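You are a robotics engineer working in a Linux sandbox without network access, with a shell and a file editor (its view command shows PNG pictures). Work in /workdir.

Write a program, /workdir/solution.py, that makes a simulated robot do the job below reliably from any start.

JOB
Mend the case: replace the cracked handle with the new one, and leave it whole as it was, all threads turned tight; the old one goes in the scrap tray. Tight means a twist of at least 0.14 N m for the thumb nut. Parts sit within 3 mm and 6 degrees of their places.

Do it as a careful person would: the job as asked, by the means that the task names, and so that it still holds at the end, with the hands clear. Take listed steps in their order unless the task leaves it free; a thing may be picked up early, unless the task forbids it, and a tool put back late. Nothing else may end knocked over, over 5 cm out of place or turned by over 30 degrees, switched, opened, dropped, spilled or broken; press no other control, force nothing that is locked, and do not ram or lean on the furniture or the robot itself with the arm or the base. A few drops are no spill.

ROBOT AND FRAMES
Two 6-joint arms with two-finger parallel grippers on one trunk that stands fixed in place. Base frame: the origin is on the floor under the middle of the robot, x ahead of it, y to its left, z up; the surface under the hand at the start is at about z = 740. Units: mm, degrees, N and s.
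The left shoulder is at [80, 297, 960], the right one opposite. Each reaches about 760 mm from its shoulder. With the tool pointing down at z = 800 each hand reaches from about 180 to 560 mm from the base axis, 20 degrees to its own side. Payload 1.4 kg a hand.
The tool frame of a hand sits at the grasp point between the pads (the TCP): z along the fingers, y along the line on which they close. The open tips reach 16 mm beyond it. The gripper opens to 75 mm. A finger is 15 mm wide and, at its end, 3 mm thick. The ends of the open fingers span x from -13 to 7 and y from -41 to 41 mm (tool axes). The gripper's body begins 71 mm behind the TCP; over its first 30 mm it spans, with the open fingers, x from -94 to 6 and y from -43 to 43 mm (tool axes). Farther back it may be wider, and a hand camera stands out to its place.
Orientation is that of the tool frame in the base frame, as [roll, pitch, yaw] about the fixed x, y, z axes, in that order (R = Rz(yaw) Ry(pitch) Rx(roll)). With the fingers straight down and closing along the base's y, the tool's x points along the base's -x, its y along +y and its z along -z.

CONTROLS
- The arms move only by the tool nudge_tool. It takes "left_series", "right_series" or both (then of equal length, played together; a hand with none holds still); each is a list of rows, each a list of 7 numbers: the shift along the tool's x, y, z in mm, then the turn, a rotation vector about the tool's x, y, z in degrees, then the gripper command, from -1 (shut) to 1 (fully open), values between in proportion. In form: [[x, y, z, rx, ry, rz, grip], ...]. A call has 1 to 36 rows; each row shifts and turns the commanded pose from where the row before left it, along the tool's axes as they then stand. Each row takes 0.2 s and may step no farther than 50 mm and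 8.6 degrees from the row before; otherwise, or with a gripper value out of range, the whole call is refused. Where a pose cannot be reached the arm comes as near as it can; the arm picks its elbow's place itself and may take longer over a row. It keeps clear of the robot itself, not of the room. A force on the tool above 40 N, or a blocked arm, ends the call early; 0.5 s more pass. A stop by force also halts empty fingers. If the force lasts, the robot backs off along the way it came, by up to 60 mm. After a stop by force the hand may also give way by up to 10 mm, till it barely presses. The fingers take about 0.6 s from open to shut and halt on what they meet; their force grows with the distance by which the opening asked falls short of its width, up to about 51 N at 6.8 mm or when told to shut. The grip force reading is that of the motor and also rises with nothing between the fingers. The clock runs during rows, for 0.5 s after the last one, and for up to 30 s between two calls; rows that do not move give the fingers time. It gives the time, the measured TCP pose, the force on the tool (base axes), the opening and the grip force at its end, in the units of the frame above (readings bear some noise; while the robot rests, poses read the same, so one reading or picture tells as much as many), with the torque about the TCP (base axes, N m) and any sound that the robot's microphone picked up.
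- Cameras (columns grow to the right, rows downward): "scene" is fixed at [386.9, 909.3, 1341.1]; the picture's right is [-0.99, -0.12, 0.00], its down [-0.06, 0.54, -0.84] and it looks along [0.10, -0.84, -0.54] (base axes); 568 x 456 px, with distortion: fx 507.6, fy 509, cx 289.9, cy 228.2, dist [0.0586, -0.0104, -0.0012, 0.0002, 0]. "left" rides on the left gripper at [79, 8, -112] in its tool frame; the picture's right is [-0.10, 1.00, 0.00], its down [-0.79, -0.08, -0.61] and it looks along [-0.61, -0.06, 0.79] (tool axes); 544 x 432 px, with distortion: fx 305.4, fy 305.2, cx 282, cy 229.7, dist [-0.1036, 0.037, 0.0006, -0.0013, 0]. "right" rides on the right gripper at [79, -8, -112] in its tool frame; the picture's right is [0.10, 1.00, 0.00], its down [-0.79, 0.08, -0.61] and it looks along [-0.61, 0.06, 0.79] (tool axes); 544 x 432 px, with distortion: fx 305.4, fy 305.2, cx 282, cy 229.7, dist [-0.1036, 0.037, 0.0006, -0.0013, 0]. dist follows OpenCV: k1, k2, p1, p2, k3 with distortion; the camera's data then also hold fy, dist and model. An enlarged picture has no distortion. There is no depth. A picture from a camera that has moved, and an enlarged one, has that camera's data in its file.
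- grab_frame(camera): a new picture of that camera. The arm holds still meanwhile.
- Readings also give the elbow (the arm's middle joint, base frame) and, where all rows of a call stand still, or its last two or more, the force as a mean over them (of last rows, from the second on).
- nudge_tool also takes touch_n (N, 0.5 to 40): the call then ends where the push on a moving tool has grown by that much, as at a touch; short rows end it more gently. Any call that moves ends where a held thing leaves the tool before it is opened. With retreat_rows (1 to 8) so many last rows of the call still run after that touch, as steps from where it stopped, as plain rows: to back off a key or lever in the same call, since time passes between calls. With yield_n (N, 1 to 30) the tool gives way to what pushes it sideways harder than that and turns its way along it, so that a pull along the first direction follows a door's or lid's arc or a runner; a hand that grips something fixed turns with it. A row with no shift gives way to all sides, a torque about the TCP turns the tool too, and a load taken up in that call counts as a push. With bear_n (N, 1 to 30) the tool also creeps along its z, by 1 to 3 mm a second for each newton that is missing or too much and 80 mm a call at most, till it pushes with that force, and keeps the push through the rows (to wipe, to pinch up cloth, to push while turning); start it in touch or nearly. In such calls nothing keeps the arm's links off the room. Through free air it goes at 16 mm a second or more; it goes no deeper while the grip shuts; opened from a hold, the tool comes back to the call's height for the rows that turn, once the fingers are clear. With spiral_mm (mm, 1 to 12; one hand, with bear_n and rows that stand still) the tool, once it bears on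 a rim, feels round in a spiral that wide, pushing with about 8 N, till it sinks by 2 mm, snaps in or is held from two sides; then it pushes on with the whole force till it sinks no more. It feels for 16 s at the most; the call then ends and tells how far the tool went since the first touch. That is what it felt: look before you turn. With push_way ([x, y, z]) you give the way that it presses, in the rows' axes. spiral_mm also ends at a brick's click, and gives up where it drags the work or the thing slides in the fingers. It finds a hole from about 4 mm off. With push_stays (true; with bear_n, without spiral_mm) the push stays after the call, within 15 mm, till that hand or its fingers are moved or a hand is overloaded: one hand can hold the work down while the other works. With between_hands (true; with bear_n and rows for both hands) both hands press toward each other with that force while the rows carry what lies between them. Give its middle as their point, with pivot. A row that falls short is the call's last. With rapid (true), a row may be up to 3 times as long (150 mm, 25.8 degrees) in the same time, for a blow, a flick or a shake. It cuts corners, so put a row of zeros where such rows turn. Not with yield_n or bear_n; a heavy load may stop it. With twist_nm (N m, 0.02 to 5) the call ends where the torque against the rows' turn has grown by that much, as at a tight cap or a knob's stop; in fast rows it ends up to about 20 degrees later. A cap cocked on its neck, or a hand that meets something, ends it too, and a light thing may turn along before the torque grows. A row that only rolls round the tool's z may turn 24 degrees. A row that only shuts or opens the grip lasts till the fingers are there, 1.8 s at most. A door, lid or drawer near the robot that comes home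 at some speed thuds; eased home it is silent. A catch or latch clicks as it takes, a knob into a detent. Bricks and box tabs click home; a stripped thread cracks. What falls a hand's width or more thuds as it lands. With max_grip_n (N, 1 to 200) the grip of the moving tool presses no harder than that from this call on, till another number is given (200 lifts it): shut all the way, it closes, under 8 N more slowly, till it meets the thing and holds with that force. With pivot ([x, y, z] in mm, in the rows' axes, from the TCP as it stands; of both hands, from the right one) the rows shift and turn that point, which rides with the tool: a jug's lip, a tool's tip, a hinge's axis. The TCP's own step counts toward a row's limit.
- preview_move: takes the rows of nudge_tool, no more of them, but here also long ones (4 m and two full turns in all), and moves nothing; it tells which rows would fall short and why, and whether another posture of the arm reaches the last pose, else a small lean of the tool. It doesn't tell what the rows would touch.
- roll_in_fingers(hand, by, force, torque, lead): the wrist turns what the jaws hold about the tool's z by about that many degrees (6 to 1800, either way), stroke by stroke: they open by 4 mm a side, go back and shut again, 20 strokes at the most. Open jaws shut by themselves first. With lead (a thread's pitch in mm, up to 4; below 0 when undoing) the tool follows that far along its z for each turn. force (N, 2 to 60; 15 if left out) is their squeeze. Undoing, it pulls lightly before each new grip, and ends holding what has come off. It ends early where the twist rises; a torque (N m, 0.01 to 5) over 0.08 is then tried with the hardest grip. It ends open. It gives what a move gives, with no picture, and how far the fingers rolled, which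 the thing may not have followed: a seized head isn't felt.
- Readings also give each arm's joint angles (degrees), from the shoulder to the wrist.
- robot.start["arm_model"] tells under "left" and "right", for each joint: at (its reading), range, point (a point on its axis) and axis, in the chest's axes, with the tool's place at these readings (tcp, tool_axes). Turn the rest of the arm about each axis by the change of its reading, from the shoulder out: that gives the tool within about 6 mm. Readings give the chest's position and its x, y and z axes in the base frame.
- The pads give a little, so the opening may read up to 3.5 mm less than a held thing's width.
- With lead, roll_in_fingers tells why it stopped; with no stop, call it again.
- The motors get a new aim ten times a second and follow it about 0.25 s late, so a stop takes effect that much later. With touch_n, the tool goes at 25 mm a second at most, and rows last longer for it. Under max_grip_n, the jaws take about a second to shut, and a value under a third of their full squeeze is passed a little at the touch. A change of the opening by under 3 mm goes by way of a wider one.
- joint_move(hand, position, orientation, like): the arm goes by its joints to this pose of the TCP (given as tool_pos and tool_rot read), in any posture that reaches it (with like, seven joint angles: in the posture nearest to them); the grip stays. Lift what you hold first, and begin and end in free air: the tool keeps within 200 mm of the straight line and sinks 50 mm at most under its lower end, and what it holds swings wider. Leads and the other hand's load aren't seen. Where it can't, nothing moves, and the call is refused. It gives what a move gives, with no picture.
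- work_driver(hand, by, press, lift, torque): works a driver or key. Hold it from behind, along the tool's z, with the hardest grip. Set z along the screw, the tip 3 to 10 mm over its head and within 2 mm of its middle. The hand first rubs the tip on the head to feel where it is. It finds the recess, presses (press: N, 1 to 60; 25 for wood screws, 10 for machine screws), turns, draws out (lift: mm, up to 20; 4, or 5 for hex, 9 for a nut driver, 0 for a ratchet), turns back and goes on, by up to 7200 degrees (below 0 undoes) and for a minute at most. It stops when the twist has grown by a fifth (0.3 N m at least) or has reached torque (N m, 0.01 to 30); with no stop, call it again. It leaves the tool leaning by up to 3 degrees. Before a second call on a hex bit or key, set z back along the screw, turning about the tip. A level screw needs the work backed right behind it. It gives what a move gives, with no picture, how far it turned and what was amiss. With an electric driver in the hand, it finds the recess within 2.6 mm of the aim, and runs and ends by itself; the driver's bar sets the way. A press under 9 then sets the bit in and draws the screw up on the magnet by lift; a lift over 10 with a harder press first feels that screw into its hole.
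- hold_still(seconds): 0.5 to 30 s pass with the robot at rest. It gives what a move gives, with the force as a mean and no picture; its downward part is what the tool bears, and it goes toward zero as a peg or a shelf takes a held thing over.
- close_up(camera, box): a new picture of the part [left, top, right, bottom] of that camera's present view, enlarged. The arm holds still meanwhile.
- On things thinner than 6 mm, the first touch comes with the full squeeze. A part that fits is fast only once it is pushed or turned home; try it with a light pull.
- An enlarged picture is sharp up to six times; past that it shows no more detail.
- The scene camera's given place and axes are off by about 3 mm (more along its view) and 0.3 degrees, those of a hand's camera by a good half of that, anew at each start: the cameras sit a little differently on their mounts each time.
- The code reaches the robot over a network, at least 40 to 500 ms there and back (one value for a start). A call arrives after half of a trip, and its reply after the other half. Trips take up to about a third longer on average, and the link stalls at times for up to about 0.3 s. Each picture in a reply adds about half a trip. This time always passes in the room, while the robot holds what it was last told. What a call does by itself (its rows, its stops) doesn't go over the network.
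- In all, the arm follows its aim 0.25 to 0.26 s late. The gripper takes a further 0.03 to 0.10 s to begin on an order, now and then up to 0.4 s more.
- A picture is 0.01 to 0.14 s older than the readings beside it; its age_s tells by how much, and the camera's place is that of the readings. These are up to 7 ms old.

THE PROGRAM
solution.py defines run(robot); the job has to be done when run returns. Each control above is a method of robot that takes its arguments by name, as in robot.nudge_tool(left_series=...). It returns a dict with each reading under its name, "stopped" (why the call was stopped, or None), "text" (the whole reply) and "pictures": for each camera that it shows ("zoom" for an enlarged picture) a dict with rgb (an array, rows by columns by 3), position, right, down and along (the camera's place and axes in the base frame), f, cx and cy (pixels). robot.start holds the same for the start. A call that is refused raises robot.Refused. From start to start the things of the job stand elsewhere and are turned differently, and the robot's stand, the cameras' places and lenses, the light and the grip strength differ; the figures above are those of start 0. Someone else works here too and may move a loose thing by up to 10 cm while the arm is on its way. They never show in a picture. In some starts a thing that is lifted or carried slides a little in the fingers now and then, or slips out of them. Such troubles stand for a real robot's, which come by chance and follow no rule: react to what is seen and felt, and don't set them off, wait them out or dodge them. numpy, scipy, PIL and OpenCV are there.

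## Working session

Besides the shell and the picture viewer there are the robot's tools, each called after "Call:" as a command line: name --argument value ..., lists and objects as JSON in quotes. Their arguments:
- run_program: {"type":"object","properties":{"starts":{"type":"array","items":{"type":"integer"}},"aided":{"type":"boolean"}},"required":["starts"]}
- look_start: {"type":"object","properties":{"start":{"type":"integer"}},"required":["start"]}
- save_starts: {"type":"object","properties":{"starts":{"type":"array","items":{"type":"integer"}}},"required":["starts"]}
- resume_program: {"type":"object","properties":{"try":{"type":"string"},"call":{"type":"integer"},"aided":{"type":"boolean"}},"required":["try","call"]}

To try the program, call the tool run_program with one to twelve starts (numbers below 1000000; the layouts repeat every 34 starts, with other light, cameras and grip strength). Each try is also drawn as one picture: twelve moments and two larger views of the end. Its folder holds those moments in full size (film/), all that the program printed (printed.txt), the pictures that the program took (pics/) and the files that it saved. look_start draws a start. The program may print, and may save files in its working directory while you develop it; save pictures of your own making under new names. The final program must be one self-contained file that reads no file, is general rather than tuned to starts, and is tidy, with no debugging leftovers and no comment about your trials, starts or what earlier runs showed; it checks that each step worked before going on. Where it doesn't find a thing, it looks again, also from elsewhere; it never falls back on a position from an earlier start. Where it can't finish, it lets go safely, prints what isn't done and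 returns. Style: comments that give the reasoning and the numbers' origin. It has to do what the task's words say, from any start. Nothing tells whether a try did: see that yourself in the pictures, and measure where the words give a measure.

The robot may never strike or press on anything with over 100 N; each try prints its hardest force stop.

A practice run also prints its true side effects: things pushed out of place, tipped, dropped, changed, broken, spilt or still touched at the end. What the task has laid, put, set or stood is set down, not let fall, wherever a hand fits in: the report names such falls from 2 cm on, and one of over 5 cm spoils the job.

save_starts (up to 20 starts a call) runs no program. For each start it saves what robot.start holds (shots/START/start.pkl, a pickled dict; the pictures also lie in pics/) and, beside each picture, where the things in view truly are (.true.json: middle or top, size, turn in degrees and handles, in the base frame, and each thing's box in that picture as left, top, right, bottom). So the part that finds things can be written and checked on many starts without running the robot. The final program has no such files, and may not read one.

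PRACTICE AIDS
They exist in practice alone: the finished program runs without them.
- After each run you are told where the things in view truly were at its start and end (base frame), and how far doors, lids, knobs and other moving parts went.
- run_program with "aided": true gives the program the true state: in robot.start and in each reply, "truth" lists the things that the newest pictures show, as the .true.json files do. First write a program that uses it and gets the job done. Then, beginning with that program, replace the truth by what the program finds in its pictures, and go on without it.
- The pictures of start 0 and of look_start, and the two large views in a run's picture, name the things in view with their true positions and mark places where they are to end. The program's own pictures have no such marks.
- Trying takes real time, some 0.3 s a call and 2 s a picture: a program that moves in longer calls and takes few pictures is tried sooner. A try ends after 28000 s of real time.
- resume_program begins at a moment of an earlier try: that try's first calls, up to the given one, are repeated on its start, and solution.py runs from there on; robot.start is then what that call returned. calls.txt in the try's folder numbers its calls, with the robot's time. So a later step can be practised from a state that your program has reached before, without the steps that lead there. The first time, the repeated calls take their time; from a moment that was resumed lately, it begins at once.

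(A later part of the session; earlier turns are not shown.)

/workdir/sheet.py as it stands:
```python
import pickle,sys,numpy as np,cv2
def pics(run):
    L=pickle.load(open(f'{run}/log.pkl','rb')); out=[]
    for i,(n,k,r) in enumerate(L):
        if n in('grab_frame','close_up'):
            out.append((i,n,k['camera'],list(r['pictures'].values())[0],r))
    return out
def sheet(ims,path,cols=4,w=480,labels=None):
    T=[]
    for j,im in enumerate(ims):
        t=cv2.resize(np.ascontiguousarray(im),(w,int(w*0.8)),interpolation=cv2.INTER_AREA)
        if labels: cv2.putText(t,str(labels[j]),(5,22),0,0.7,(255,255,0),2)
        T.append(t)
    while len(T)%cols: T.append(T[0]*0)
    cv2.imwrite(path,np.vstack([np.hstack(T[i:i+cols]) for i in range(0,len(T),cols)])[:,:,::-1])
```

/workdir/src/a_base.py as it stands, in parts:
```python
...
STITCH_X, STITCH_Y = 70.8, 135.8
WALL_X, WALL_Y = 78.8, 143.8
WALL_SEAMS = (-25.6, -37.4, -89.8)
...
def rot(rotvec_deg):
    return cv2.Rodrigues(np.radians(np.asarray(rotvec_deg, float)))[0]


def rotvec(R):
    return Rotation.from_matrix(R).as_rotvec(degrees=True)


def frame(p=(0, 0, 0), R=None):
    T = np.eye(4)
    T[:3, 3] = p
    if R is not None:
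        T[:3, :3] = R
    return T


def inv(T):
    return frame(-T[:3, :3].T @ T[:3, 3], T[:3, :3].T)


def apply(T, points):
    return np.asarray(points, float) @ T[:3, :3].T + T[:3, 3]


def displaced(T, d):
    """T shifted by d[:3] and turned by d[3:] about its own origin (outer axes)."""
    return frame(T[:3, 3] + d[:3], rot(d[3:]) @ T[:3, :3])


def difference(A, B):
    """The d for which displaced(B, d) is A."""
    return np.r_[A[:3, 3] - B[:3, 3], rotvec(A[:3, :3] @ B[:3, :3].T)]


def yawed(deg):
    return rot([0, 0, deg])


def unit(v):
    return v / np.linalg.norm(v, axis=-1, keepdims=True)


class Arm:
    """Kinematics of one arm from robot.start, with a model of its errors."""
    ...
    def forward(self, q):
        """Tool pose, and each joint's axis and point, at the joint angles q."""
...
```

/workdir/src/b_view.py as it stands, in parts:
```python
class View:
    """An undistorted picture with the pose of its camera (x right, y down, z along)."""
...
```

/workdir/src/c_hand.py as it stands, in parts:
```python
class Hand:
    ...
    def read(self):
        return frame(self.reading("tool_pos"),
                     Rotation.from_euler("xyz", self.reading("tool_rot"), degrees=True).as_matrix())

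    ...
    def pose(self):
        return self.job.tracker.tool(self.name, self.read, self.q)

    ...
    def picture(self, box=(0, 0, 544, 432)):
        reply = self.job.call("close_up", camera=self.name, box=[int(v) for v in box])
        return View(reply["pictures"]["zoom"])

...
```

View /workdir/v/a.png

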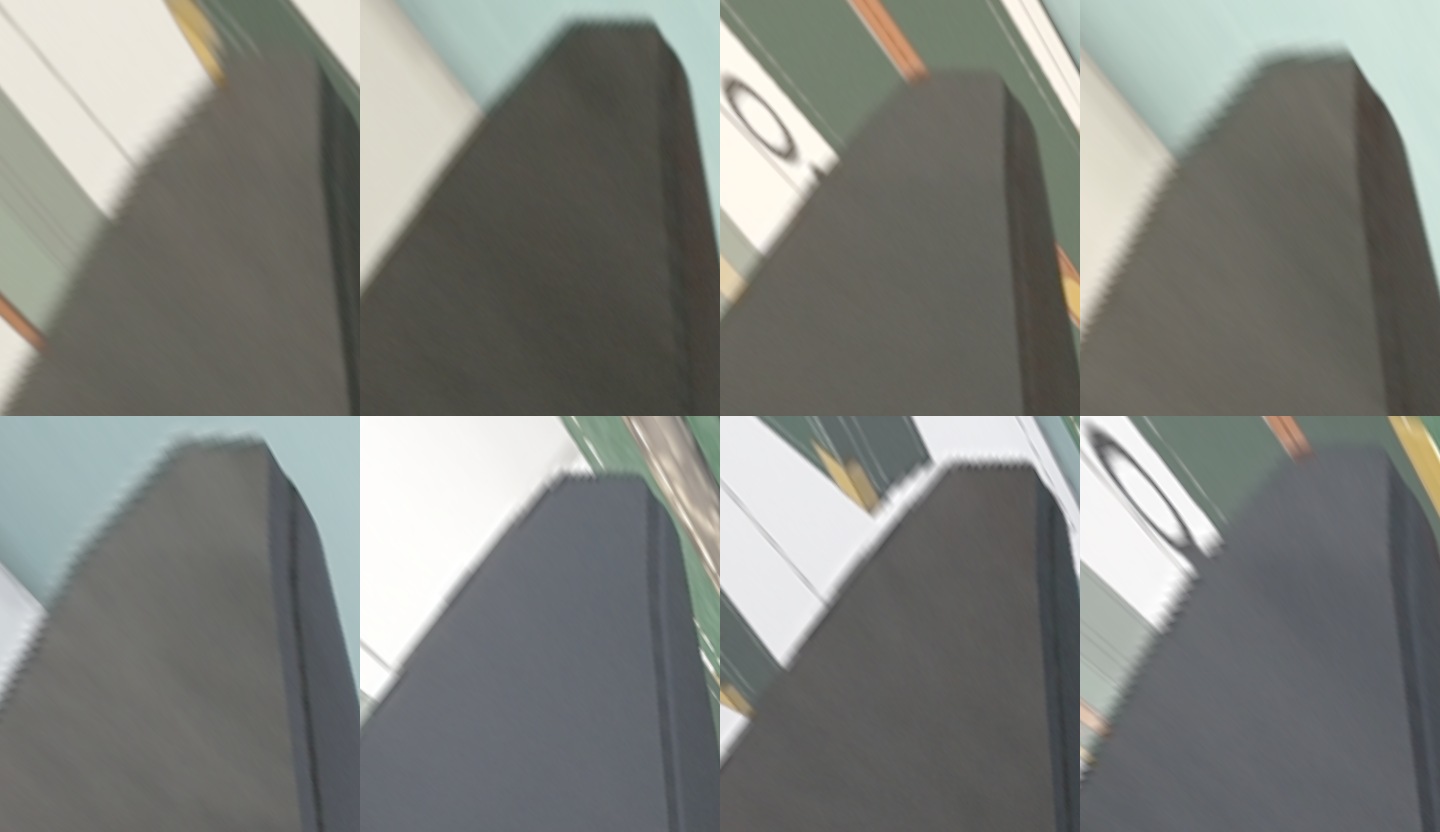

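```bash
cd /workdir && cat > t3.py <<'E'
from sheet import *
exec(open('src/a_base.py').read()); exec(open('src/b_view.py').read())
np.set_printoptions(suppress=True,precision=2,linewidth=200)
def readpose(r,h): return frame(r[h+'_tool_pos'],Rotation.from_euler('xyz',r[h+'_tool_rot'],degrees=True).as_matrix())
for run in ['runs/008_start2','runs/009_start1']:
  st=pickle.load(open(run+'/log.pkl','rb'))[0][2]
  for i,n,h,p,r in pics(run):
    if h=='scene': continue
    v=View(p); cam=inv(readpose(r,h))@v.read
    a=Arm(st,h); F=a.forward(np.array(r[h+'_joint angles'])[Arm.JOINTS])[0]; c2=inv(F)@v.read
    print(run,i,h,cam[:3,3],rotvec(cam[:3,:3]),'| fk',c2[:3,3],rotvec(c2[:3,:3]),p.get('age_s'))
M={'left':[],'right':[]}
for s in range(34):
    st=pickle.load(open(f'shots/{s}/start.pkl','rb'))
    for h in M:
        cam=inv(readpose(st,h))@View(st['pictures'][h]).read; M[h].append(np.r_[cam[:3,3],rotvec(cam[:3,:3])])
for h in M: print(h,np.mean(M[h],0),np.std(M[h],0))
E
python t3.py
```

```text
runs/008_start2 4 left [  77.69    7.08 -111.27] [-28.32 -31.47  91.7 ] | fk [  77.67    7.5  -111.45] [-28.39 -31.44  91.72] 0.044
runs/008_start2 6 left [  78.5     6.92 -111.58] [-28.4  -31.35  91.84] | fk [  78.74    6.99 -111.41] [-28.37 -31.3   91.85] 0.021
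runs/008_start2 8 left [  78.88    8.8  -111.09] [-28.46 -31.46  91.66] | fk [  79.04    9.23 -111.32] [-28.54 -31.34  91.7 ] 0.052
runs/008_start2 10 left [  77.92    8.35 -111.22] [-28.37 -31.44  91.87] | fk [  77.73    8.49 -111.15] [-28.4  -31.5   91.84] 0.028
runs/008_start2 217 left [  78.49    8.7  -111.48] [-28.43 -31.44  91.77] | fk [  78.53    8.42 -111.89] [-28.47 -31.46  91.76] 0.026
runs/008_start2 219 left [  78.49    8.9  -111.37] [-28.45 -31.49  91.77] | fk [  78.36    8.81 -111.28] [-28.45 -31.45  91.77] 0.037
runs/008_start2 220 left [  78.49    8.9  -111.27] [-28.45 -31.49  91.77] | fk [  78.35    8.82 -111.18] [-28.45 -31.45  91.77] 0.035
runs/008_start2 224 left [  77.81    7.38 -111.38] [-28.37 -31.47  91.66] | fk [  77.84    7.31 -111.44] [-28.39 -31.47  91.77] 0.023
runs/008_start2 225 left [  77.81    7.28 -111.38] [-28.39 -31.49  91.65] | fk [  77.84    7.21 -111.44] [-28.4  -31.49  91.76] 0.053
runs/009_start1 3 left [  80.14    9.21 -111.45] [-28.45 -31.41  91.8 ] | fk [  80.15    9.21 -111.76] [-28.52 -31.43  91.84] 0.087
runs/009_start1 4 left [  80.14    9.31 -111.45] [-28.45 -31.41  91.79] | fk [  80.15    9.31 -111.76] [-28.51 -31.44  91.83] 0.068
runs/009_start1 6 left [  79.46    8.77 -111.06] [-28.61 -31.39  91.83] | fk [  79.6     8.81 -111.45] [-28.63 -31.34  91.79] 0.077
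runs/009_start1 9 right [  78.62   -7.72 -112.48] [-30.72 -27.71  81.19] | fk [  78.48   -7.86 -112.26] [-30.61 -27.67  81.18] 0.1
runs/009_start1 10 right [  78.62   -7.72 -112.48] [-30.72 -27.71  81.19] | fk [  78.48   -7.86 -112.26] [-30.61 -27.67  81.18] 0.091
left [  78.96    7.67 -111.31  -28.44  -31.37   91.76] [0.61 0.76 0.21 0.06 0.07 0.06]
right [  79.02   -7.72 -112.28  -30.56  -27.74   81.11] [0.39 0.27 0.2  0.06 0.06 0.05]
```

```bash
cd /workdir && cp -r src src_old1 && cat > src/b_view.py <<'E'


# ---------------------------------------------------------------- pictures

class View:
    """An undistorted picture with the pose of its camera (x right, y down, z along)."""

    def __init__(self, picture, pose):
        self.rgb = np.asarray(picture["rgb"], np.float32)
        self.f, self.centre = picture["f"], np.array([picture["cx"], picture["cy"]])
        self.pose = pose

    def project(self, points, pose=None):
        local = apply(inv(self.pose if pose is None else pose), points)
        return local[..., :2] / np.maximum(local[..., 2:], 1.0) * self.f + self.centre

    def inside(self, pixels, border=4):
        size = np.array(self.rgb.shape[1::-1])
        return ((pixels > border) & (pixels < size - 1 - border)).all(-1)

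    def sample(self, pixels, image=None, border=cv2.BORDER_REPLICATE):
        image = self.rgb if image is None else image
        flat = pixels.reshape(len(pixels), -1, 2).astype(np.float32)
        values = cv2.remap(image, flat, None, cv2.INTER_LINEAR, borderMode=border)
        return values.reshape(pixels.shape[:-1] + image.shape[2:])

    def on_level(self, pixels, z):
        """The points at height z that the pixels show."""
        flat = (np.asarray(pixels, float) - self.centre) / self.f
        rays = np.concatenate([flat, np.ones_like(flat[..., :1])], -1) @ self.pose[:3, :3].T
        return self.pose[:3, 3] + rays * (z - self.pose[2, 3]) / np.minimum(rays[..., 2:], -1e-3)


def camera_pose(picture):
    axes = np.array([picture["right"], picture["down"], picture["along"]]).T
    return frame(picture["position"], Rotation.from_matrix(axes).as_matrix())


# Colours are told by ratios, with room for each camera's cast and gain.
def green(rgb):
    return (rgb[..., 1] > 1.08 * rgb[..., 0]) & (rgb[..., 1] > rgb[..., 2])


def darkness(rgb):
    return -np.log(rgb.mean(-1) + 15)


def segments(corners, spacing):
    """Cut a polyline into pieces about `spacing` long: their middles and half vectors."""
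    middles, halves = [], []
    for a, b in zip(np.array(corners[:-1], float), np.array(corners[1:], float)):
        count = max(round(np.linalg.norm(b - a) / spacing), 1)
        middles += [a + (b - a) * (i + 0.5) / count for i in range(count)]
        halves += [(b - a) / count / 2] * count
    return np.array(middles), np.array(halves)


def step_edge(level, least):
    """In each row of `level`, where it falls most steeply, and whether by `least` or more."""
    fall = (level[:, :-12] + level[:, 3:-9] - level[:, 9:-3] - level[:, 12:]) / 2
    rows, peak = np.arange(len(level)), fall.argmax(1)
    near = level[rows[:, None], peak[:, None] + np.arange(13)]
    slope = np.clip(near[:, :-1] - near[:, 1:], 1e-6, None) ** 2
    return peak + slope @ np.arange(0.5, 12) / slope.sum(1), fall[rows, peak] > least


class Seams:
    """The case's stitched seams: pale thread on green leather, in the lid's frame."""

    def __init__(self):
        seams = []
        for s in (1, -1):
            seams.append(([s * STITCH_X, -124, 0], [s * STITCH_X, 124, 0], [0, 0, 1]))
            seams.append(([-59, s * STITCH_Y, 0], [59, s * STITCH_Y, 0], [0, 0, 1]))
            for z in WALL_SEAMS:
                seams.append(([s * WALL_X, -130, z], [s * WALL_X, 130, z], [s, 0, 0]))
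                seams.append(([-65, s * WALL_Y, z], [65, s * WALL_Y, z], [0, s, 0]))
        # Pieces of 10 mm bridge the gaps between the stitches.
        pieces = [segments(seam[:2], 10) for seam in seams]
        self.points, self.halves = (np.vstack(part) for part in zip(*pieces))
        self.normals = np.vstack([[seam[2]] * len(piece[0]) for seam, piece in zip(seams, pieces)])

    def outline(self, eye, reach):
        seen = (unit(eye - self.points) * self.normals).sum(1) > 0.3
        if reach > 5:                         # the walls' seams lie close enough to be mixed up
            seen &= self.normals[:, 2] > 0
        return self.points[seen], self.halves[seen], np.cross(self.halves, self.normals)[seen]

    def locate(self, profile):
        before, middle, after = profile[:, :-12], profile[:, 6:-6], profile[:, 12:]
        ground = np.maximum(before[..., 0], after[..., 0])
        ridge = (middle[..., 0] - ground) / (ground + 20) * (green(before) & green(after))
        rows, peak = np.arange(len(profile)), ridge.argmax(1)
        near = profile[rows[:, None], peak[:, None] + np.arange(3, 10), 0] - ground[rows, peak, None]
        near = np.clip(near, 1e-6, None)
        return peak + near @ np.arange(3, 10) / near.sum(1), ridge[rows, peak] > 0.25


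class Fingers:
    """The outline of the open fingers' ends, in the tool's frame."""
    # Measured on pictures of the gripper: x, y outward from the pad, z.
    PAD = [(7, 0, 16), (-5, 0, 16), (-11, 0, 9), (-18, 0, 0), (-29, 0, -15)]
    BACK = [(7, 3, 13), (7, 5.5, 3), (7, 8, -7)]

    def __init__(self, gap):
        self.parts = []
        for s in (1, -1):
            for line, outward in ((self.PAD, [-1, -1, 1]), (self.BACK, [0, 1, 0])):
                points, halves = segments((np.array(line) + [0, gap / 2, 0]) * [1, s, 1], 2.5)
                self.parts.append((points, halves, np.tile(np.array(outward) * [1, s, 1], (len(points), 1))))

    def outline(self, eye, reach):
        return [np.vstack(part) for part in zip(*self.parts)]

    def locate(self, profile):
        return step_edge(darkness(profile), 0.25)


def match(view, model, camera, reach):
    """Look up to `reach` pixels across the model's outline for where the picture shows it."""
    points, halves, outward = model.outline(camera[:3, 3], reach)
    pixels = view.project(points, camera)
    seen = view.inside(pixels)
    points, halves, outward, pixels = points[seen], halves[seen], outward[seen], pixels[seen]
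    if len(points) == 0:
        return points, pixels, pixels
    run = view.project(points[:, None] + halves[:, None] * np.linspace(-1, 1, 15)[:, None], camera)
    across = unit(run[:, -1] - run[:, 0])[:, ::-1] * [-1, 1]
    across *= np.sign(((view.project(points + 0.1 * outward, camera) - pixels) * across).sum(1))[:, None]
    steps = np.arange(-reach - 3, reach + 3.01, 0.5)
    index, good = model.locate(view.sample(run[:, :, None] + across[:, None, None] * steps[:, None]).mean(1))
    return points[good], (pixels + across * (steps[0] + 0.5 * index)[:, None])[good], across[good]


def fit(views, model, cameras, covariance, reaches, start=None, noise=0.4):
    """Fit parameters d, whose prior is 0 with this covariance, to the model's outline.

    cameras(d) gives each view's camera in the model's frame; `noise` is in pixels.
    Returns d, its covariance and the model's points that were found in their places.
    """
    information = np.linalg.inv(covariance)
    d = np.zeros(len(covariance)) if start is None else np.array(start, float)
    for reach in reaches:
        found = [match(view, model, camera, reach) for view, camera in zip(views, cameras(d))]

        def misses(change):
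            return np.concatenate([((view.project(points, camera) - pixels) * across).sum(1)
                                   for view, camera, (points, pixels, across) in zip(views, cameras(change), found)])

        J = np.stack([misses(d + 0.01 * step) - misses(d) for step in np.eye(len(d))], 1) / 0.01
        for scale in np.geomspace(max(reach / 2, noise), 0.7 * noise, 6):
            miss = misses(d)                  # outliers are weighted out ever more firmly
            weight = 1 / (1 + (miss / scale) ** 2) ** 2 / max(scale, noise) ** 2
            H = J.T @ (J * weight[:, None]) + information
            d = d - np.linalg.solve(H, J.T @ (weight * miss) + information @ d)
    return d, np.linalg.inv(H), np.vstack([points for points, _, _ in found])[np.abs(misses(d)) < 1.2 * noise]


def search(view, image, points, weights, around, span, turns, count=3):
    """Slide and turn weighted model points over a feature image; the best places (frames)."""
    shifts = np.arange(-span, span + 1, 4.0)
    grid = np.stack(np.meshgrid(shifts, shifts, [0.0], indexing="ij"), -1).reshape(-1, 3) + around[:3, 3]
    scores = np.stack([
        view.sample(view.project(grid[:, None] + points @ (yawed(turn) @ around[:3, :3]).T),
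                    image, cv2.BORDER_CONSTANT) @ weights for turn in turns], 1)
    places = []
    for _ in range(count):
        where, turn = np.unravel_index(scores.argmax(), scores.shape)
        places.append(frame(grid[where], yawed(turns[turn]) @ around[:3, :3]))
        scores[np.linalg.norm(grid - grid[where], axis=1) < 15] = -np.inf
    return places
E
cat > t2.py <<'E'
from sheet import *
from scipy.optimize import least_squares
exec(open('src/a_base.py').read()); exec(open('src/b_view.py').read())
np.set_printoptions(suppress=True,precision=2,linewidth=200)
S=[0,1,3,7,8,9,12,14,15,24,28,30]
NOM={'left':frame([79,7.7,-111.8],rot([-28.44,-31.37,91.76])),'right':frame([79,-7.7,-111.8],rot([-30.56,-27.74,81.11]))}
D=[]
for s in S:
    P=pics(f'runs/009_start{s}')
    for k in (1,4):
        i,n,h,p,r=P[k]; D.append((s,h,View(p,NOM[h])))
def dfit(v,F):
    return fit([v],F,lambda d:[displaced(v.pose,np.r_[d,0,0,0])],np.eye(3)*4,(16,8,3),noise=0.8)
for it in range(4):
    F=Fingers(75); res=[]
    for s,h,v in D:
        d,C,m=dfit(v,F); res.append((d,match(v,F,displaced(v.pose,np.r_[d,0,0,0]),4),len(m),C))
    # refine model + offsets
    P0,B0=np.array(Fingers.PAD,float),np.array(Fingers.BACK,float)
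    def build(x):
        P=P0.copy();B=B0.copy(); P[1:,0]+=x[:4]; P[:2,2]+=x[4]; B[:,1]+=x[5:8]; B[:,0]+=x[8]; return P,B
    old=F.outline(None,0)[0]
    idx=[[int(np.argmin(np.linalg.norm(old-p,axis=1))) for p in r[1][0]] for r in res]
    import copy
    def pts(x):
        P,B=build(x); out=[]
        for sg in (1,-1):
            for line,l0 in ((P,P0),(B,B0)):
                for a,b,a0,b0 in zip(line[:-1],line[1:],l0[:-1],l0[1:]):
                    c=max(round(np.linalg.norm(b0-a0)/2.5),1)
                    out+=[(a+(b-a)*(i+.5)/c+[0,37.5,0])*[1,sg,1] for i in range(c)]
        return np.array(out)
    def f(x):
        Q=pts(x[:9]); o=[]
        for j,((s,h,v),r) in enumerate(zip(D,res)):
            d=x[9+3*j:12+3*j]; o.append(((v.project(Q[idx[j]],displaced(v.pose,np.r_[d,0,0,0]))-r[1][1])*r[1][2]).sum(1))
        ds=x[9:].reshape(-1,3)
        return np.concatenate(o+[ds.mean(0)*20,x[:9]*0.05,[(P0[0,2]+x[4]-16)*3]])
    x=least_squares(f,np.r_[np.zeros(9),np.concatenate([r[0] for r in res])],loss='cauchy',f_scale=0.5).x
    P,B=build(x); Fingers.PAD,Fingers.BACK=P,B; print(P.tolist(),B.tolist(),np.median(np.abs(f(x))),x[9:].reshape(-1,3).mean(0))
F=Fingers(75); ims=[]
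for s,h,v in D:
    d,C,m=dfit(v,F); print(s,h,d,np.sqrt(np.diag(C)),len(m),len(F.outline(0,0)[0]))
    im=(255*(v.rgb/255)**.6).astype(np.uint8).copy()
    for p in v.project(F.outline(0,0)[0],displaced(v.pose,np.r_[d,0,0,0])): cv2.circle(im,tuple(int(round(c)) for c in p),1,(255,0,0),-1)
    ims.append(im[60:300,20:520])
cv2.imwrite('v/a.png',np.vstack([np.hstack(ims[i:i+3]) for i in (0,3,6,9)])[:,:,::-1])
E
python t2.py
```

```text
[[7.0, 0.0, 15.882140633247028], [-4.900705176405945, 0.0, 15.882140633247028], [-11.315663659285363, 0.0, 9.0], [-18.675643041233077, 0.0, 0.0], [-28.063471949517574, 0.0, -15.0]] [[6.728961575592206, 2.429347500610511, 13.0], [6.728961575592206, 4.156024378844515, 3.0], [6.728961575592206, 5.8692919753026604, -7.0]] 0.1736631663499989 [-0.    0.13  0.  ]
[[7.0, 0.0, 15.934021247563546], [-4.721965001521519, 0.0, 15.934021247563546], [-11.237120525491248, 0.0, 9.0], [-18.731593928866282, 0.0, 0.0], [-28.20004577658247, 0.0, -15.0]] [[6.681398624043057, 2.589481214938624, 13.0], [6.681398624043057, 4.370390948637905, 3.0], [6.681398624043057, 6.14269763145909, -7.0]] 0.16233284861723374 [-0.    0.13 -0.  ]
[[7.0, 0.0, 15.927655330712748], [-4.724238497711921, 0.0, 15.927655330712748], [-11.249902533606281, 0.0, 9.0], [-18.722837362314852, 0.0, 0.0], [-28.20703019498964, 0.0, -15.0]] [[6.693993734935031, 2.5783519275636384, 13.0], [6.693993734935031, 4.363770991486096, 3.0], [6.693993734935031, 6.134314115762232, -7.0]] 0.16005263725496402 [ 0.    0.13 -0.  ]
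[[7.0, 0.0, 15.927921383922193], [-4.725972992909613, 0.0, 15.927921383922193], [-11.249137988655814, 0.0, 9.0], [-18.723118718882915, 0.0, 0.0], [-28.20704246571454, 0.0, -15.0]] [[6.693793923430753, 2.578409840354076, 13.0], [6.693793923430753, 4.363924492066227, 3.0], [6.693793923430753, 6.134409103798425, -7.0]] 0.16025165461865312 [ 0.    0.13 -0.  ]
0 left [ 1.8   0.66 -0.43] [0.07 0.03 0.18] 52 58
0 right [-2.24  0.91  0.15] [0.06 0.03 0.16] 57 58
1 left [-0.92  0.75 -1.08] [0.07 0.04 0.19] 52 58
1 right [0.71 0.04 1.  ] [0.07 0.03 0.2 ] 48 58
3 left [ 0.78  0.22 -0.3 ] [0.07 0.03 0.18] 56 58
3 right [-1.84 -0.11 -0.52] [0.07 0.04 0.19] 47 58
7 left [ 0.91  2.45 -3.98] [0.07 0.03 0.21] 49 58
7 right [ 0.54 -1.13  0.87] [0.08 0.04 0.21] 40 58
8 left [ 0.43 -1.23  0.17] [0.07 0.03 0.18] 54 58
8 right [-0.71  0.89  1.7 ] [0.07 0.03 0.19] 49 58
9 left [-2.36 -0.46 -0.16] [0.06 0.03 0.18] 52 58
9 right [ 2.03 -0.07 -1.38] [0.08 0.04 0.21] 47 58
12 left [-1.46  0.15  2.04] [0.06 0.03 0.15] 54 58
12 right [ 0.97  2.04 -0.02] [0.07 0.03 0.18] 51 58
14 left [-2.79  0.48  3.35] [0.07 0.04 0.18] 47 58
14 right [ 0.66 -0.99  0.43] [0.08 0.03 0.16] 55 58
15 left [-0.05  0.11  0.63] [0.08 0.04 0.23] 34 58
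15 right [-1.3   1.55  2.74] [0.07 0.03 0.18] 52 58
24 left [ 1.5   0.28 -1.98] [0.08 0.03 0.2 ] 50 58
24 right [ 3.85  0.32 -2.15] [0.07 0.04 0.2 ] 43 58
28 left [-2.16 -0.81  0.84] [0.08 0.04 0.23] 33 58
28 right [ 0.19  0.69 -0.9 ] [0.07 0.03 0.19] 54 58
30 left [ 1.86 -1.54 -1.25] [0.07 0.03 0.18] 55 58
30 right [-0.38 -2.14  0.18] [0.07 0.04 0.21] 42 58
```

View /workdir/v/a.png

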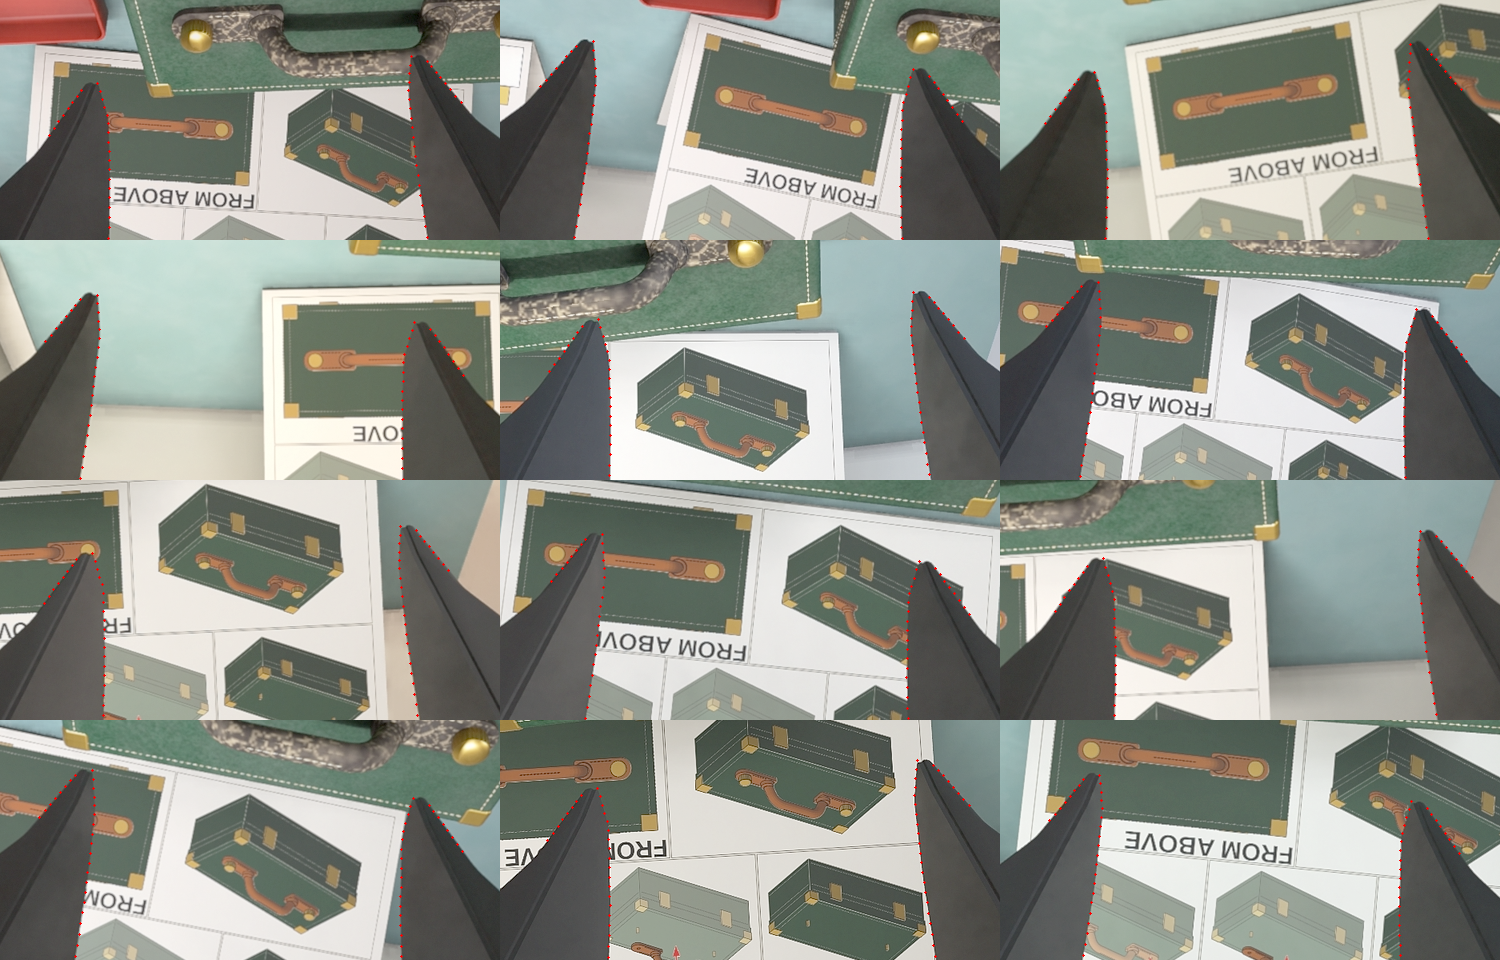

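```bash
cd /workdir && cat > t3.py <<'E'
import pickle,sys
exec(open('src/a_base.py').read())
np.set_printoptions(suppress=True,precision=1,linewidth=200)
def readpose(r,h): return frame(r[h+'_tool_pos'],Rotation.from_euler('xyz',r[h+'_tool_rot'],degrees=True).as_matrix())
L=pickle.load(open('runs/008_start2/log.pkl','rb')); aim=readpose(L[0][2],'left'); prev=aim; t=0
for i,(n,k,r) in enumerate(L[:62]):
    if n=='joint_move': print(i,'joint',r['clock'],difference(readpose(r,'left'),aim))
    if n=='nudge_tool' and 'left_series' in k:
        a0=aim
        for row in k['left_series']: aim=aim@frame(row[:3],rot(row[3:6]))
        p=readpose(r,'left')
        print(i,len(k['left_series']),'dt %.1f'%(r['clock']-t),'cmd',difference(aim,a0)[[0,1,2,5]],'moved',difference(p,prev)[[0,1,2,5]],'off',difference(p,aim),r['left_finger_gap'],r['left_ft_force'],r['left_moment'][2]); prev=p
    t=r['clock']
print(L[12][2]['text'])
E
python t3.py
```

```text
1 joint 0.8 [ 0.  -0.2  0.   0.   0.   0. ]
3 6 dt 1.9 cmd [ 99.2 -83.3  -0.6   0.2] moved [ 99.4 -80.6  -1.9   0.3] off [ 0.2  2.7 -1.3 -0.2  0.2  0.1] 74.7 [-9.0, 5.7, -3.9] 0.03
5 5 dt 1.9 cmd [ 13.9  40.6 -95.6  30.7] moved [ 14.9  38.2 -91.6  30.6] off [ 1.2  0.3  2.7  0.  -0.3 -0. ] 31.4 [-1.3, 0.2, 0.9] -0.02
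7 15 dt 3.8 cmd [   3.    -0.5  -15.2 -119.9] moved [   1.5   -0.3  -20.1 -119.7] off [-0.3  0.5 -2.2  0.4  0.4  0.2] 31.4 [4.9, -2.9, -1.0] 0.06
9 4 dt 1.7 cmd [ -1.2   1.4 -17.8  -0.3] moved [ -0.3   1.7 -15.6  -0.1] off [0.6 0.8 0.1 0.  0.2 0.3] 31.4 [5.3, -4.1, 0.6] 0.07
11 2 dt 1.4 cmd [0. 0. 0. 0.] moved [-1.1 -0.7 -0.2 -0.1] off [-0.5  0.1 -0.1  0.2  0.3  0.3] 18.5 [-1.6, 1.0, 1.7] -0.02
12 22 dt 5.1 cmd [  0.6  -1.6  -1.1 165.1] moved [  1.3  -2.1  -0.7 164.2] off [ 0.2 -0.4  0.3  0.   0.2 -0.7] 18.5 [4.9, -2.9, 0.6] -0.08
13 1 dt 0.8 cmd [0. 0. 6. 0.] moved [-0.8  0.8  0.   0.1] off [-0.6  0.4 -5.7 -0.   0.3 -0.6] 18.5 [-0.1, -0.1, -3.7] -0.05
14 3 dt 1.3 cmd [0. 0. 0. 0.] moved [-0.1 -0.4 -0.2  0.1] off [-0.7 -0.  -5.9 -0.   0.3 -0.5] 18.5 [0.0, -0.3, -2.8] 0.01
15 1 dt 0.8 cmd [ 0.  0. -6.  0.] moved [ 0.7  0.  -0.4 -0. ] off [ 0.  -0.  -0.3 -0.1  0.2 -0.5] 18.5 [1.3, 0.0, 1.1] -0.02
16 2 dt 1.2 cmd [0. 0. 0. 0.] moved [ 0.3 -0.3  0.7  0.2] off [ 0.3 -0.3  0.4 -0.1  0.4 -0.3] 32.5 [0.3, 0.3, 0.3] 0.0
17 23 dt 5.3 cmd [  -0.3    2.1    1.4 -165. ] moved [  -0.2    3.8   -0.7 -164.3] off [ 0.4  1.4 -1.7  0.   0.3  0.4] 32.5 [5.0, -3.7, 0.6] 0.01
18 1 dt 1.0 cmd [-0.3 -1.   1.2 -0.3] moved [-0.8 -1.6  0.2 -0.4] off [-0.1  0.9 -2.7  0.   0.5  0.3] 32.5 [1.9, 0.1, -0.4] 0.06
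19 1 dt 0.8 cmd [ 0.3  0.1  1.  -0. ] moved [-0.3 -0.2  0.  -0.1] off [-0.6  0.6 -3.7  0.1  0.7  0.3] 32.5 [0.3, 0.6, -1.3] 0.02
20 1 dt 1.0 cmd [0.5 0.3 1.1 0. ] moved [-0.3  0.7  1.9  0.1] off [-1.4  1.  -2.9  0.1  0.6  0.3] 32.5 [-6.1, 3.3, -1.6] -0.01
21 1 dt 0.9 cmd [ 0.7 -0.2 -0.3 -0. ] moved [ 2.2 -0.8  1.5 -0.1] off [ 0.1  0.5 -1.  -0.1  0.2  0.2] 32.5 [-1.2, 0.5, -1.0] -0.02
22 1 dt 0.8 cmd [-0.9  0.3 -1.4  0. ] moved [-0.5 -0.9 -0.2  0. ] off [ 0.5 -0.8  0.2 -0.2 -0.1  0.2] 32.5 [-0.8, 2.0, 0.7] -0.07
23 1 dt 0.8 cmd [-0.5  1.  -1.3  0. ] moved [-1.   1.7 -1.4  0.1] off [-0.  -0.1  0.  -0.   0.1  0.2] 32.5 [-2.8, 1.5, -0.1] 0.01
24 2 dt 1.3 cmd [0. 0. 0. 0.] moved [-0.1  0.   0.1  0. ] off [-0.1 -0.1  0.1 -0.1  0.1  0.2] 18.0 [1.3, -0.3, 1.5] 0.03
25 22 dt 5.0 cmd [  0.6  -2.4  -1.2 165.2] moved [  0.8  -2.5  -1.6 164.8] off [ 0.1 -0.1 -0.3 -0.3  0.3 -0.2] 18.0 [-0.6, 0.7, 0.5] -0.08
26 1 dt 0.9 cmd [0. 0. 6. 0.] moved [-0.5  0.7  0.7 -0.1] off [-0.4  0.6 -5.6 -0.1  0.4 -0.3] 18.0 [3.1, -1.3, -3.0] 0.02
27 3 dt 1.2 cmd [0. 0. 0. 0.] moved [ 0.1 -0.5  0.   0. ] off [-0.3  0.1 -5.6 -0.1  0.4 -0.3] 18.0 [-0.9, -0.5, -3.1] -0.02
28 1 dt 0.9 cmd [ 0.  0. -6.  0.] moved [-0.1 -1.2 -0.8 -0.1] off [-0.4 -1.1 -0.4 -0.2  0.3 -0.4] 18.0 [-0.1, -0.3, 2.1] -0.08
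29 2 dt 1.2 cmd [0. 0. 0. 0.] moved [ 0.   1.1 -1.1  0.2] off [-0.4 -0.  -1.5 -0.2  0.3 -0.2] 32.2 [0.4, -0.9, 0.1] -0.05
30 23 dt 5.3 cmd [  -0.3    2.1    1.4 -165. ] moved [  -0.1    4.     0.3 -164.6] off [-0.2  1.9 -2.5  0.1  0.5  0.2] 32.2 [5.2, -3.5, 1.1] 0.01
31 1 dt 0.8 cmd [ 0.1 -1.4  1.8 -0.2] moved [-0.6 -1.2  0.7 -0.2] off [-0.9  2.1 -3.6  0.3  0.8  0.2] 32.2 [0.3, 0.0, -1.8] 0.01
32 1 dt 0.8 cmd [ 0.5 -0.5  1.3 -0. ] moved [ 0.4 -1.5  0.8 -0. ] off [-1.   1.2 -4.2  0.3  0.8  0.2] 32.2 [0.6, 0.1, 0.2] -0.01
33 1 dt 0.9 cmd [ 0.3  0.5  0.7 -0. ] moved [ 0.4  0.2  0.7 -0.1] off [-0.9  0.8 -4.2  0.3  0.7  0.1] 32.2 [5.8, -4.3, 0.1] 0.02
34 2 dt 1.2 cmd [0. 0. 0. 0.] moved [-0.7 -0.2  0.7  0.1] off [-1.6  0.6 -3.5  0.1  0.6  0.2] 18.5 [2.6, 0.0, -0.1] 0.0
35 22 dt 5.1 cmd [ -0.6  -0.7  -4.8 165.2] moved [  1.3  -1.1  -1.3 164.7] off [ 0.3  0.2 -0.   0.1 -0.  -0.3] 18.5 [3.3, -1.6, 1.3] -0.01
36 1 dt 0.8 cmd [0. 0. 6. 0.] moved [-0.7  0.   0.5 -0.1] off [-0.4  0.2 -5.5  0.1  0.2 -0.4] 18.5 [1.3, -1.1, -0.8] -0.02
37 3 dt 1.3 cmd [0. 0. 0. 0.] moved [ 0.3  0.1 -0.3 -0. ] off [-0.1  0.3 -5.8  0.1  0.1 -0.4] 18.5 [0.4, -0.1, -1.0] 0.0
38 1 dt 0.8 cmd [ 0.  0. -6.  0.] moved [ 0.5  0.  -0.5  0.1] off [ 0.4  0.3 -0.3 -0.   0.  -0.3] 18.5 [1.7, -0.6, 2.6] -0.02
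39 2 dt 1.3 cmd [0. 0. 0. 0.] moved [-0.7 -0.1  0.8  0.2] off [-0.3  0.2  0.5 -0.   0.  -0.1] 32.6 [1.3, -0.6, 1.1] -0.04
40 23 dt 5.2 cmd [  -0.3    2.1    1.4 -165. ] moved [   0.1    2.6   -2.3 -164.8] off [ 0.1  0.7 -3.2  0.5  0.4  0.1] 32.6 [1.5, -1.1, 0.5] 0.05
41 1 dt 0.9 cmd [-0.1 -0.5  2.3 -0.1] moved [ 0.2 -0.5  2.7  0.1] off [ 0.4  0.8 -2.8  0.4  0.3  0.3] 32.6 [1.0, -1.1, 0.1] 0.02
42 2 dt 1.2 cmd [0. 0. 0. 0.] moved [-0.6 -0.1  0.1 -0.4] off [-0.2  0.7 -2.7  0.3  0.7 -0.1] 18.4 [1.2, 0.0, 0.3] 0.02
43 22 dt 5.1 cmd [  0.4  -1.5  -3.2 165.1] moved [  0.6  -2.2  -1.7 164.7] off [ 0.  -0.  -1.2 -0.2  0.1 -0.5] 18.4 [-0.3, -2.1, 0.1] -0.08
44 1 dt 0.8 cmd [0. 0. 6. 0.] moved [-0.6 -0.1  0.4  0.1] off [-0.6 -0.1 -6.8 -0.1  0.2 -0.4] 18.4 [0.8, -0.6, -1.7] -0.06
45 3 dt 1.3 cmd [0. 0. 0. 0.] moved [ 0.2 -0.1 -0.2  0. ] off [-0.4 -0.2 -7.  -0.1  0.2 -0.4] 18.4 [0.3, -1.2, -1.3] -0.04
46 1 dt 1.0 cmd [ 0.  0. -6.  0.] moved [ 0.3 -0.4 -0.6 -0. ] off [-0.1 -0.6 -1.6 -0.2  0.2 -0.4] 18.4 [1.5, 0.1, 0.8] -0.02
47 2 dt 1.2 cmd [0. 0. 0. 0.] moved [0.  0.2 0.1 0. ] off [-0.1 -0.4 -1.5 -0.2  0.2 -0.4] 32.3 [1.4, -0.7, 0.1] -0.04
48 23 dt 5.3 cmd [  -0.3    2.1    1.4 -165. ] moved [  -0.7    3.8    0.3 -164.2] off [-0.5  1.3 -2.5  0.3  0.4  0.4] 32.3 [4.1, -1.1, 0.5] 0.04
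49 1 dt 0.8 cmd [ 0.3 -1.   1.8 -0.3] moved [-0.1  0.1 -0.3 -0.1] off [-0.9  2.4 -4.7  0.5  0.7  0.6] 32.3 [0.2, 0.4, -0.1] 0.01
50 1 dt 0.8 cmd [ 0.4 -1.   2.  -0.2] moved [ 1.3 -2.1  2.4 -0.7] off [-0.   1.3 -4.3  0.3  0.5  0.2] 32.3 [4.8, -3.4, -0.7] 0.05
51 2 dt 1.7 cmd [0. 0. 0. 0.] moved [-1.3 -0.2  1.4  0.1] off [-1.3  1.1 -2.9  0.1  0.6  0.3] 18.4 [1.2, 0.0, -0.2] -0.03
52 22 dt 5.0 cmd [ -0.5  -0.   -4.8 165.5] moved [  1.1  -1.4  -1.3 164.6] off [ 0.2 -0.2  0.6  0.1 -0.  -0.7] 18.4 [1.3, -0.7, 1.4] -0.07
53 1 dt 0.9 cmd [0. 0. 6. 0.] moved [-0.9 -0.1  0.3  0.1] off [-0.7 -0.3 -5.1  0.1  0.2 -0.6] 18.3 [2.1, -0.8, -1.0] -0.06
54 3 dt 1.2 cmd [0. 0. 0. 0.] moved [ 0.5  0.3 -0.4  0. ] off [-0.2 -0.  -5.5  0.1  0.2 -0.6] 18.4 [-1.0, -0.2, 0.2] -0.02
55 1 dt 0.9 cmd [ 0.  0. -6.  0.] moved [ 0.3 -0.2 -0.4  0.1] off [ 0.1 -0.2  0.1  0.1 -0.  -0.5] 18.4 [0.3, -0.5, 1.8] -0.04
56 2 dt 1.0 cmd [0. 0. 0. 0.] moved [ 0.1 -0.1  0.1  0.2] off [ 0.2 -0.3  0.2  0.1  0.1 -0.3] 32.4 [1.5, 0.2, 0.0] -0.01
57 23 dt 5.3 cmd [  -0.3    2.1    1.4 -165. ] moved [  -0.7    4.1   -1.5 -164.5] off [-0.2  1.7 -2.7  0.1  0.3  0.2] 32.4 [2.6, -0.9, -0.2] 0.03
58 1 dt 0.8 cmd [ 0.1 -1.2  1.9 -0.2] moved [ 0.3 -0.9  1.  -0.1] off [ 0.   2.1 -3.6  0.1  0.5  0.3] 32.4 [-1.0, 0.2, -1.2] 0.04
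59 1 dt 0.8 cmd [-0.1 -0.6  1.2 -0.1] moved [ 0.6 -1.   1.1 -0.1] off [ 0.7  1.7 -3.7 -0.   0.4  0.3] 32.4 [0.9, -0.4, 0.5] -0.03
60 2 dt 1.3 cmd [0. 0. 0. 0.] moved [-1.2 -0.6  0.2  0.1] off [-0.5  1.1 -3.5  0.1  0.4  0.4] 18.6 [1.2, -1.0, 0.0] -0.02
61 22 dt 5.1 cmd [  0.3  -0.2  -4.  165.2] moved [  1.1  -0.6  -1.5 164.4] off [ 0.3  0.7 -1.   0.2  0.1 -0.5] 18.4 [-0.3, -0.9, 0.1] -0.07
clock: 18.0
left_tool_pos: [416.5, 99.5, 870.5]
left_tool_rot: [178.8, 0.2, -105.0]
left_ft_force: [4.9, -2.9, 0.6]
left_moment: [0.01, -0.03, -0.08]
left_finger_gap: 18.5
left_finger_force: 53.0
left_joint angles: [23.2, 32.9, 0.0, 87.2, 61.1, 90.0, 98.2]
left_elbow: [212.3, 235.0, 1180.3]
right_tool_pos: [269.9, -249.9, 999.2]
right_tool_rot: [-179.9, -0.4, 179.8]
right_ft_force: [1.0, 0.7, 0.7]
right_moment: [0.0, -0.01, -0.02]
right_finger_gap: 75.1
right_finger_force: 0.0
right_joint angles: [11.2, -2.5, 0.0, 102.7, 80.1, 90.0, 11.4]
right_elbow: [68.4, -300.2, 1223.4]
left joints allow a turn about the tool's z of: [220.0, -10.0]
chest position: [0.0, -0.1, 960.0]
chest axes: [[1.0, 0.0, 0.0], [0.0, 1.0, 0.0], [0.0, 0.0, 1.0]]
```

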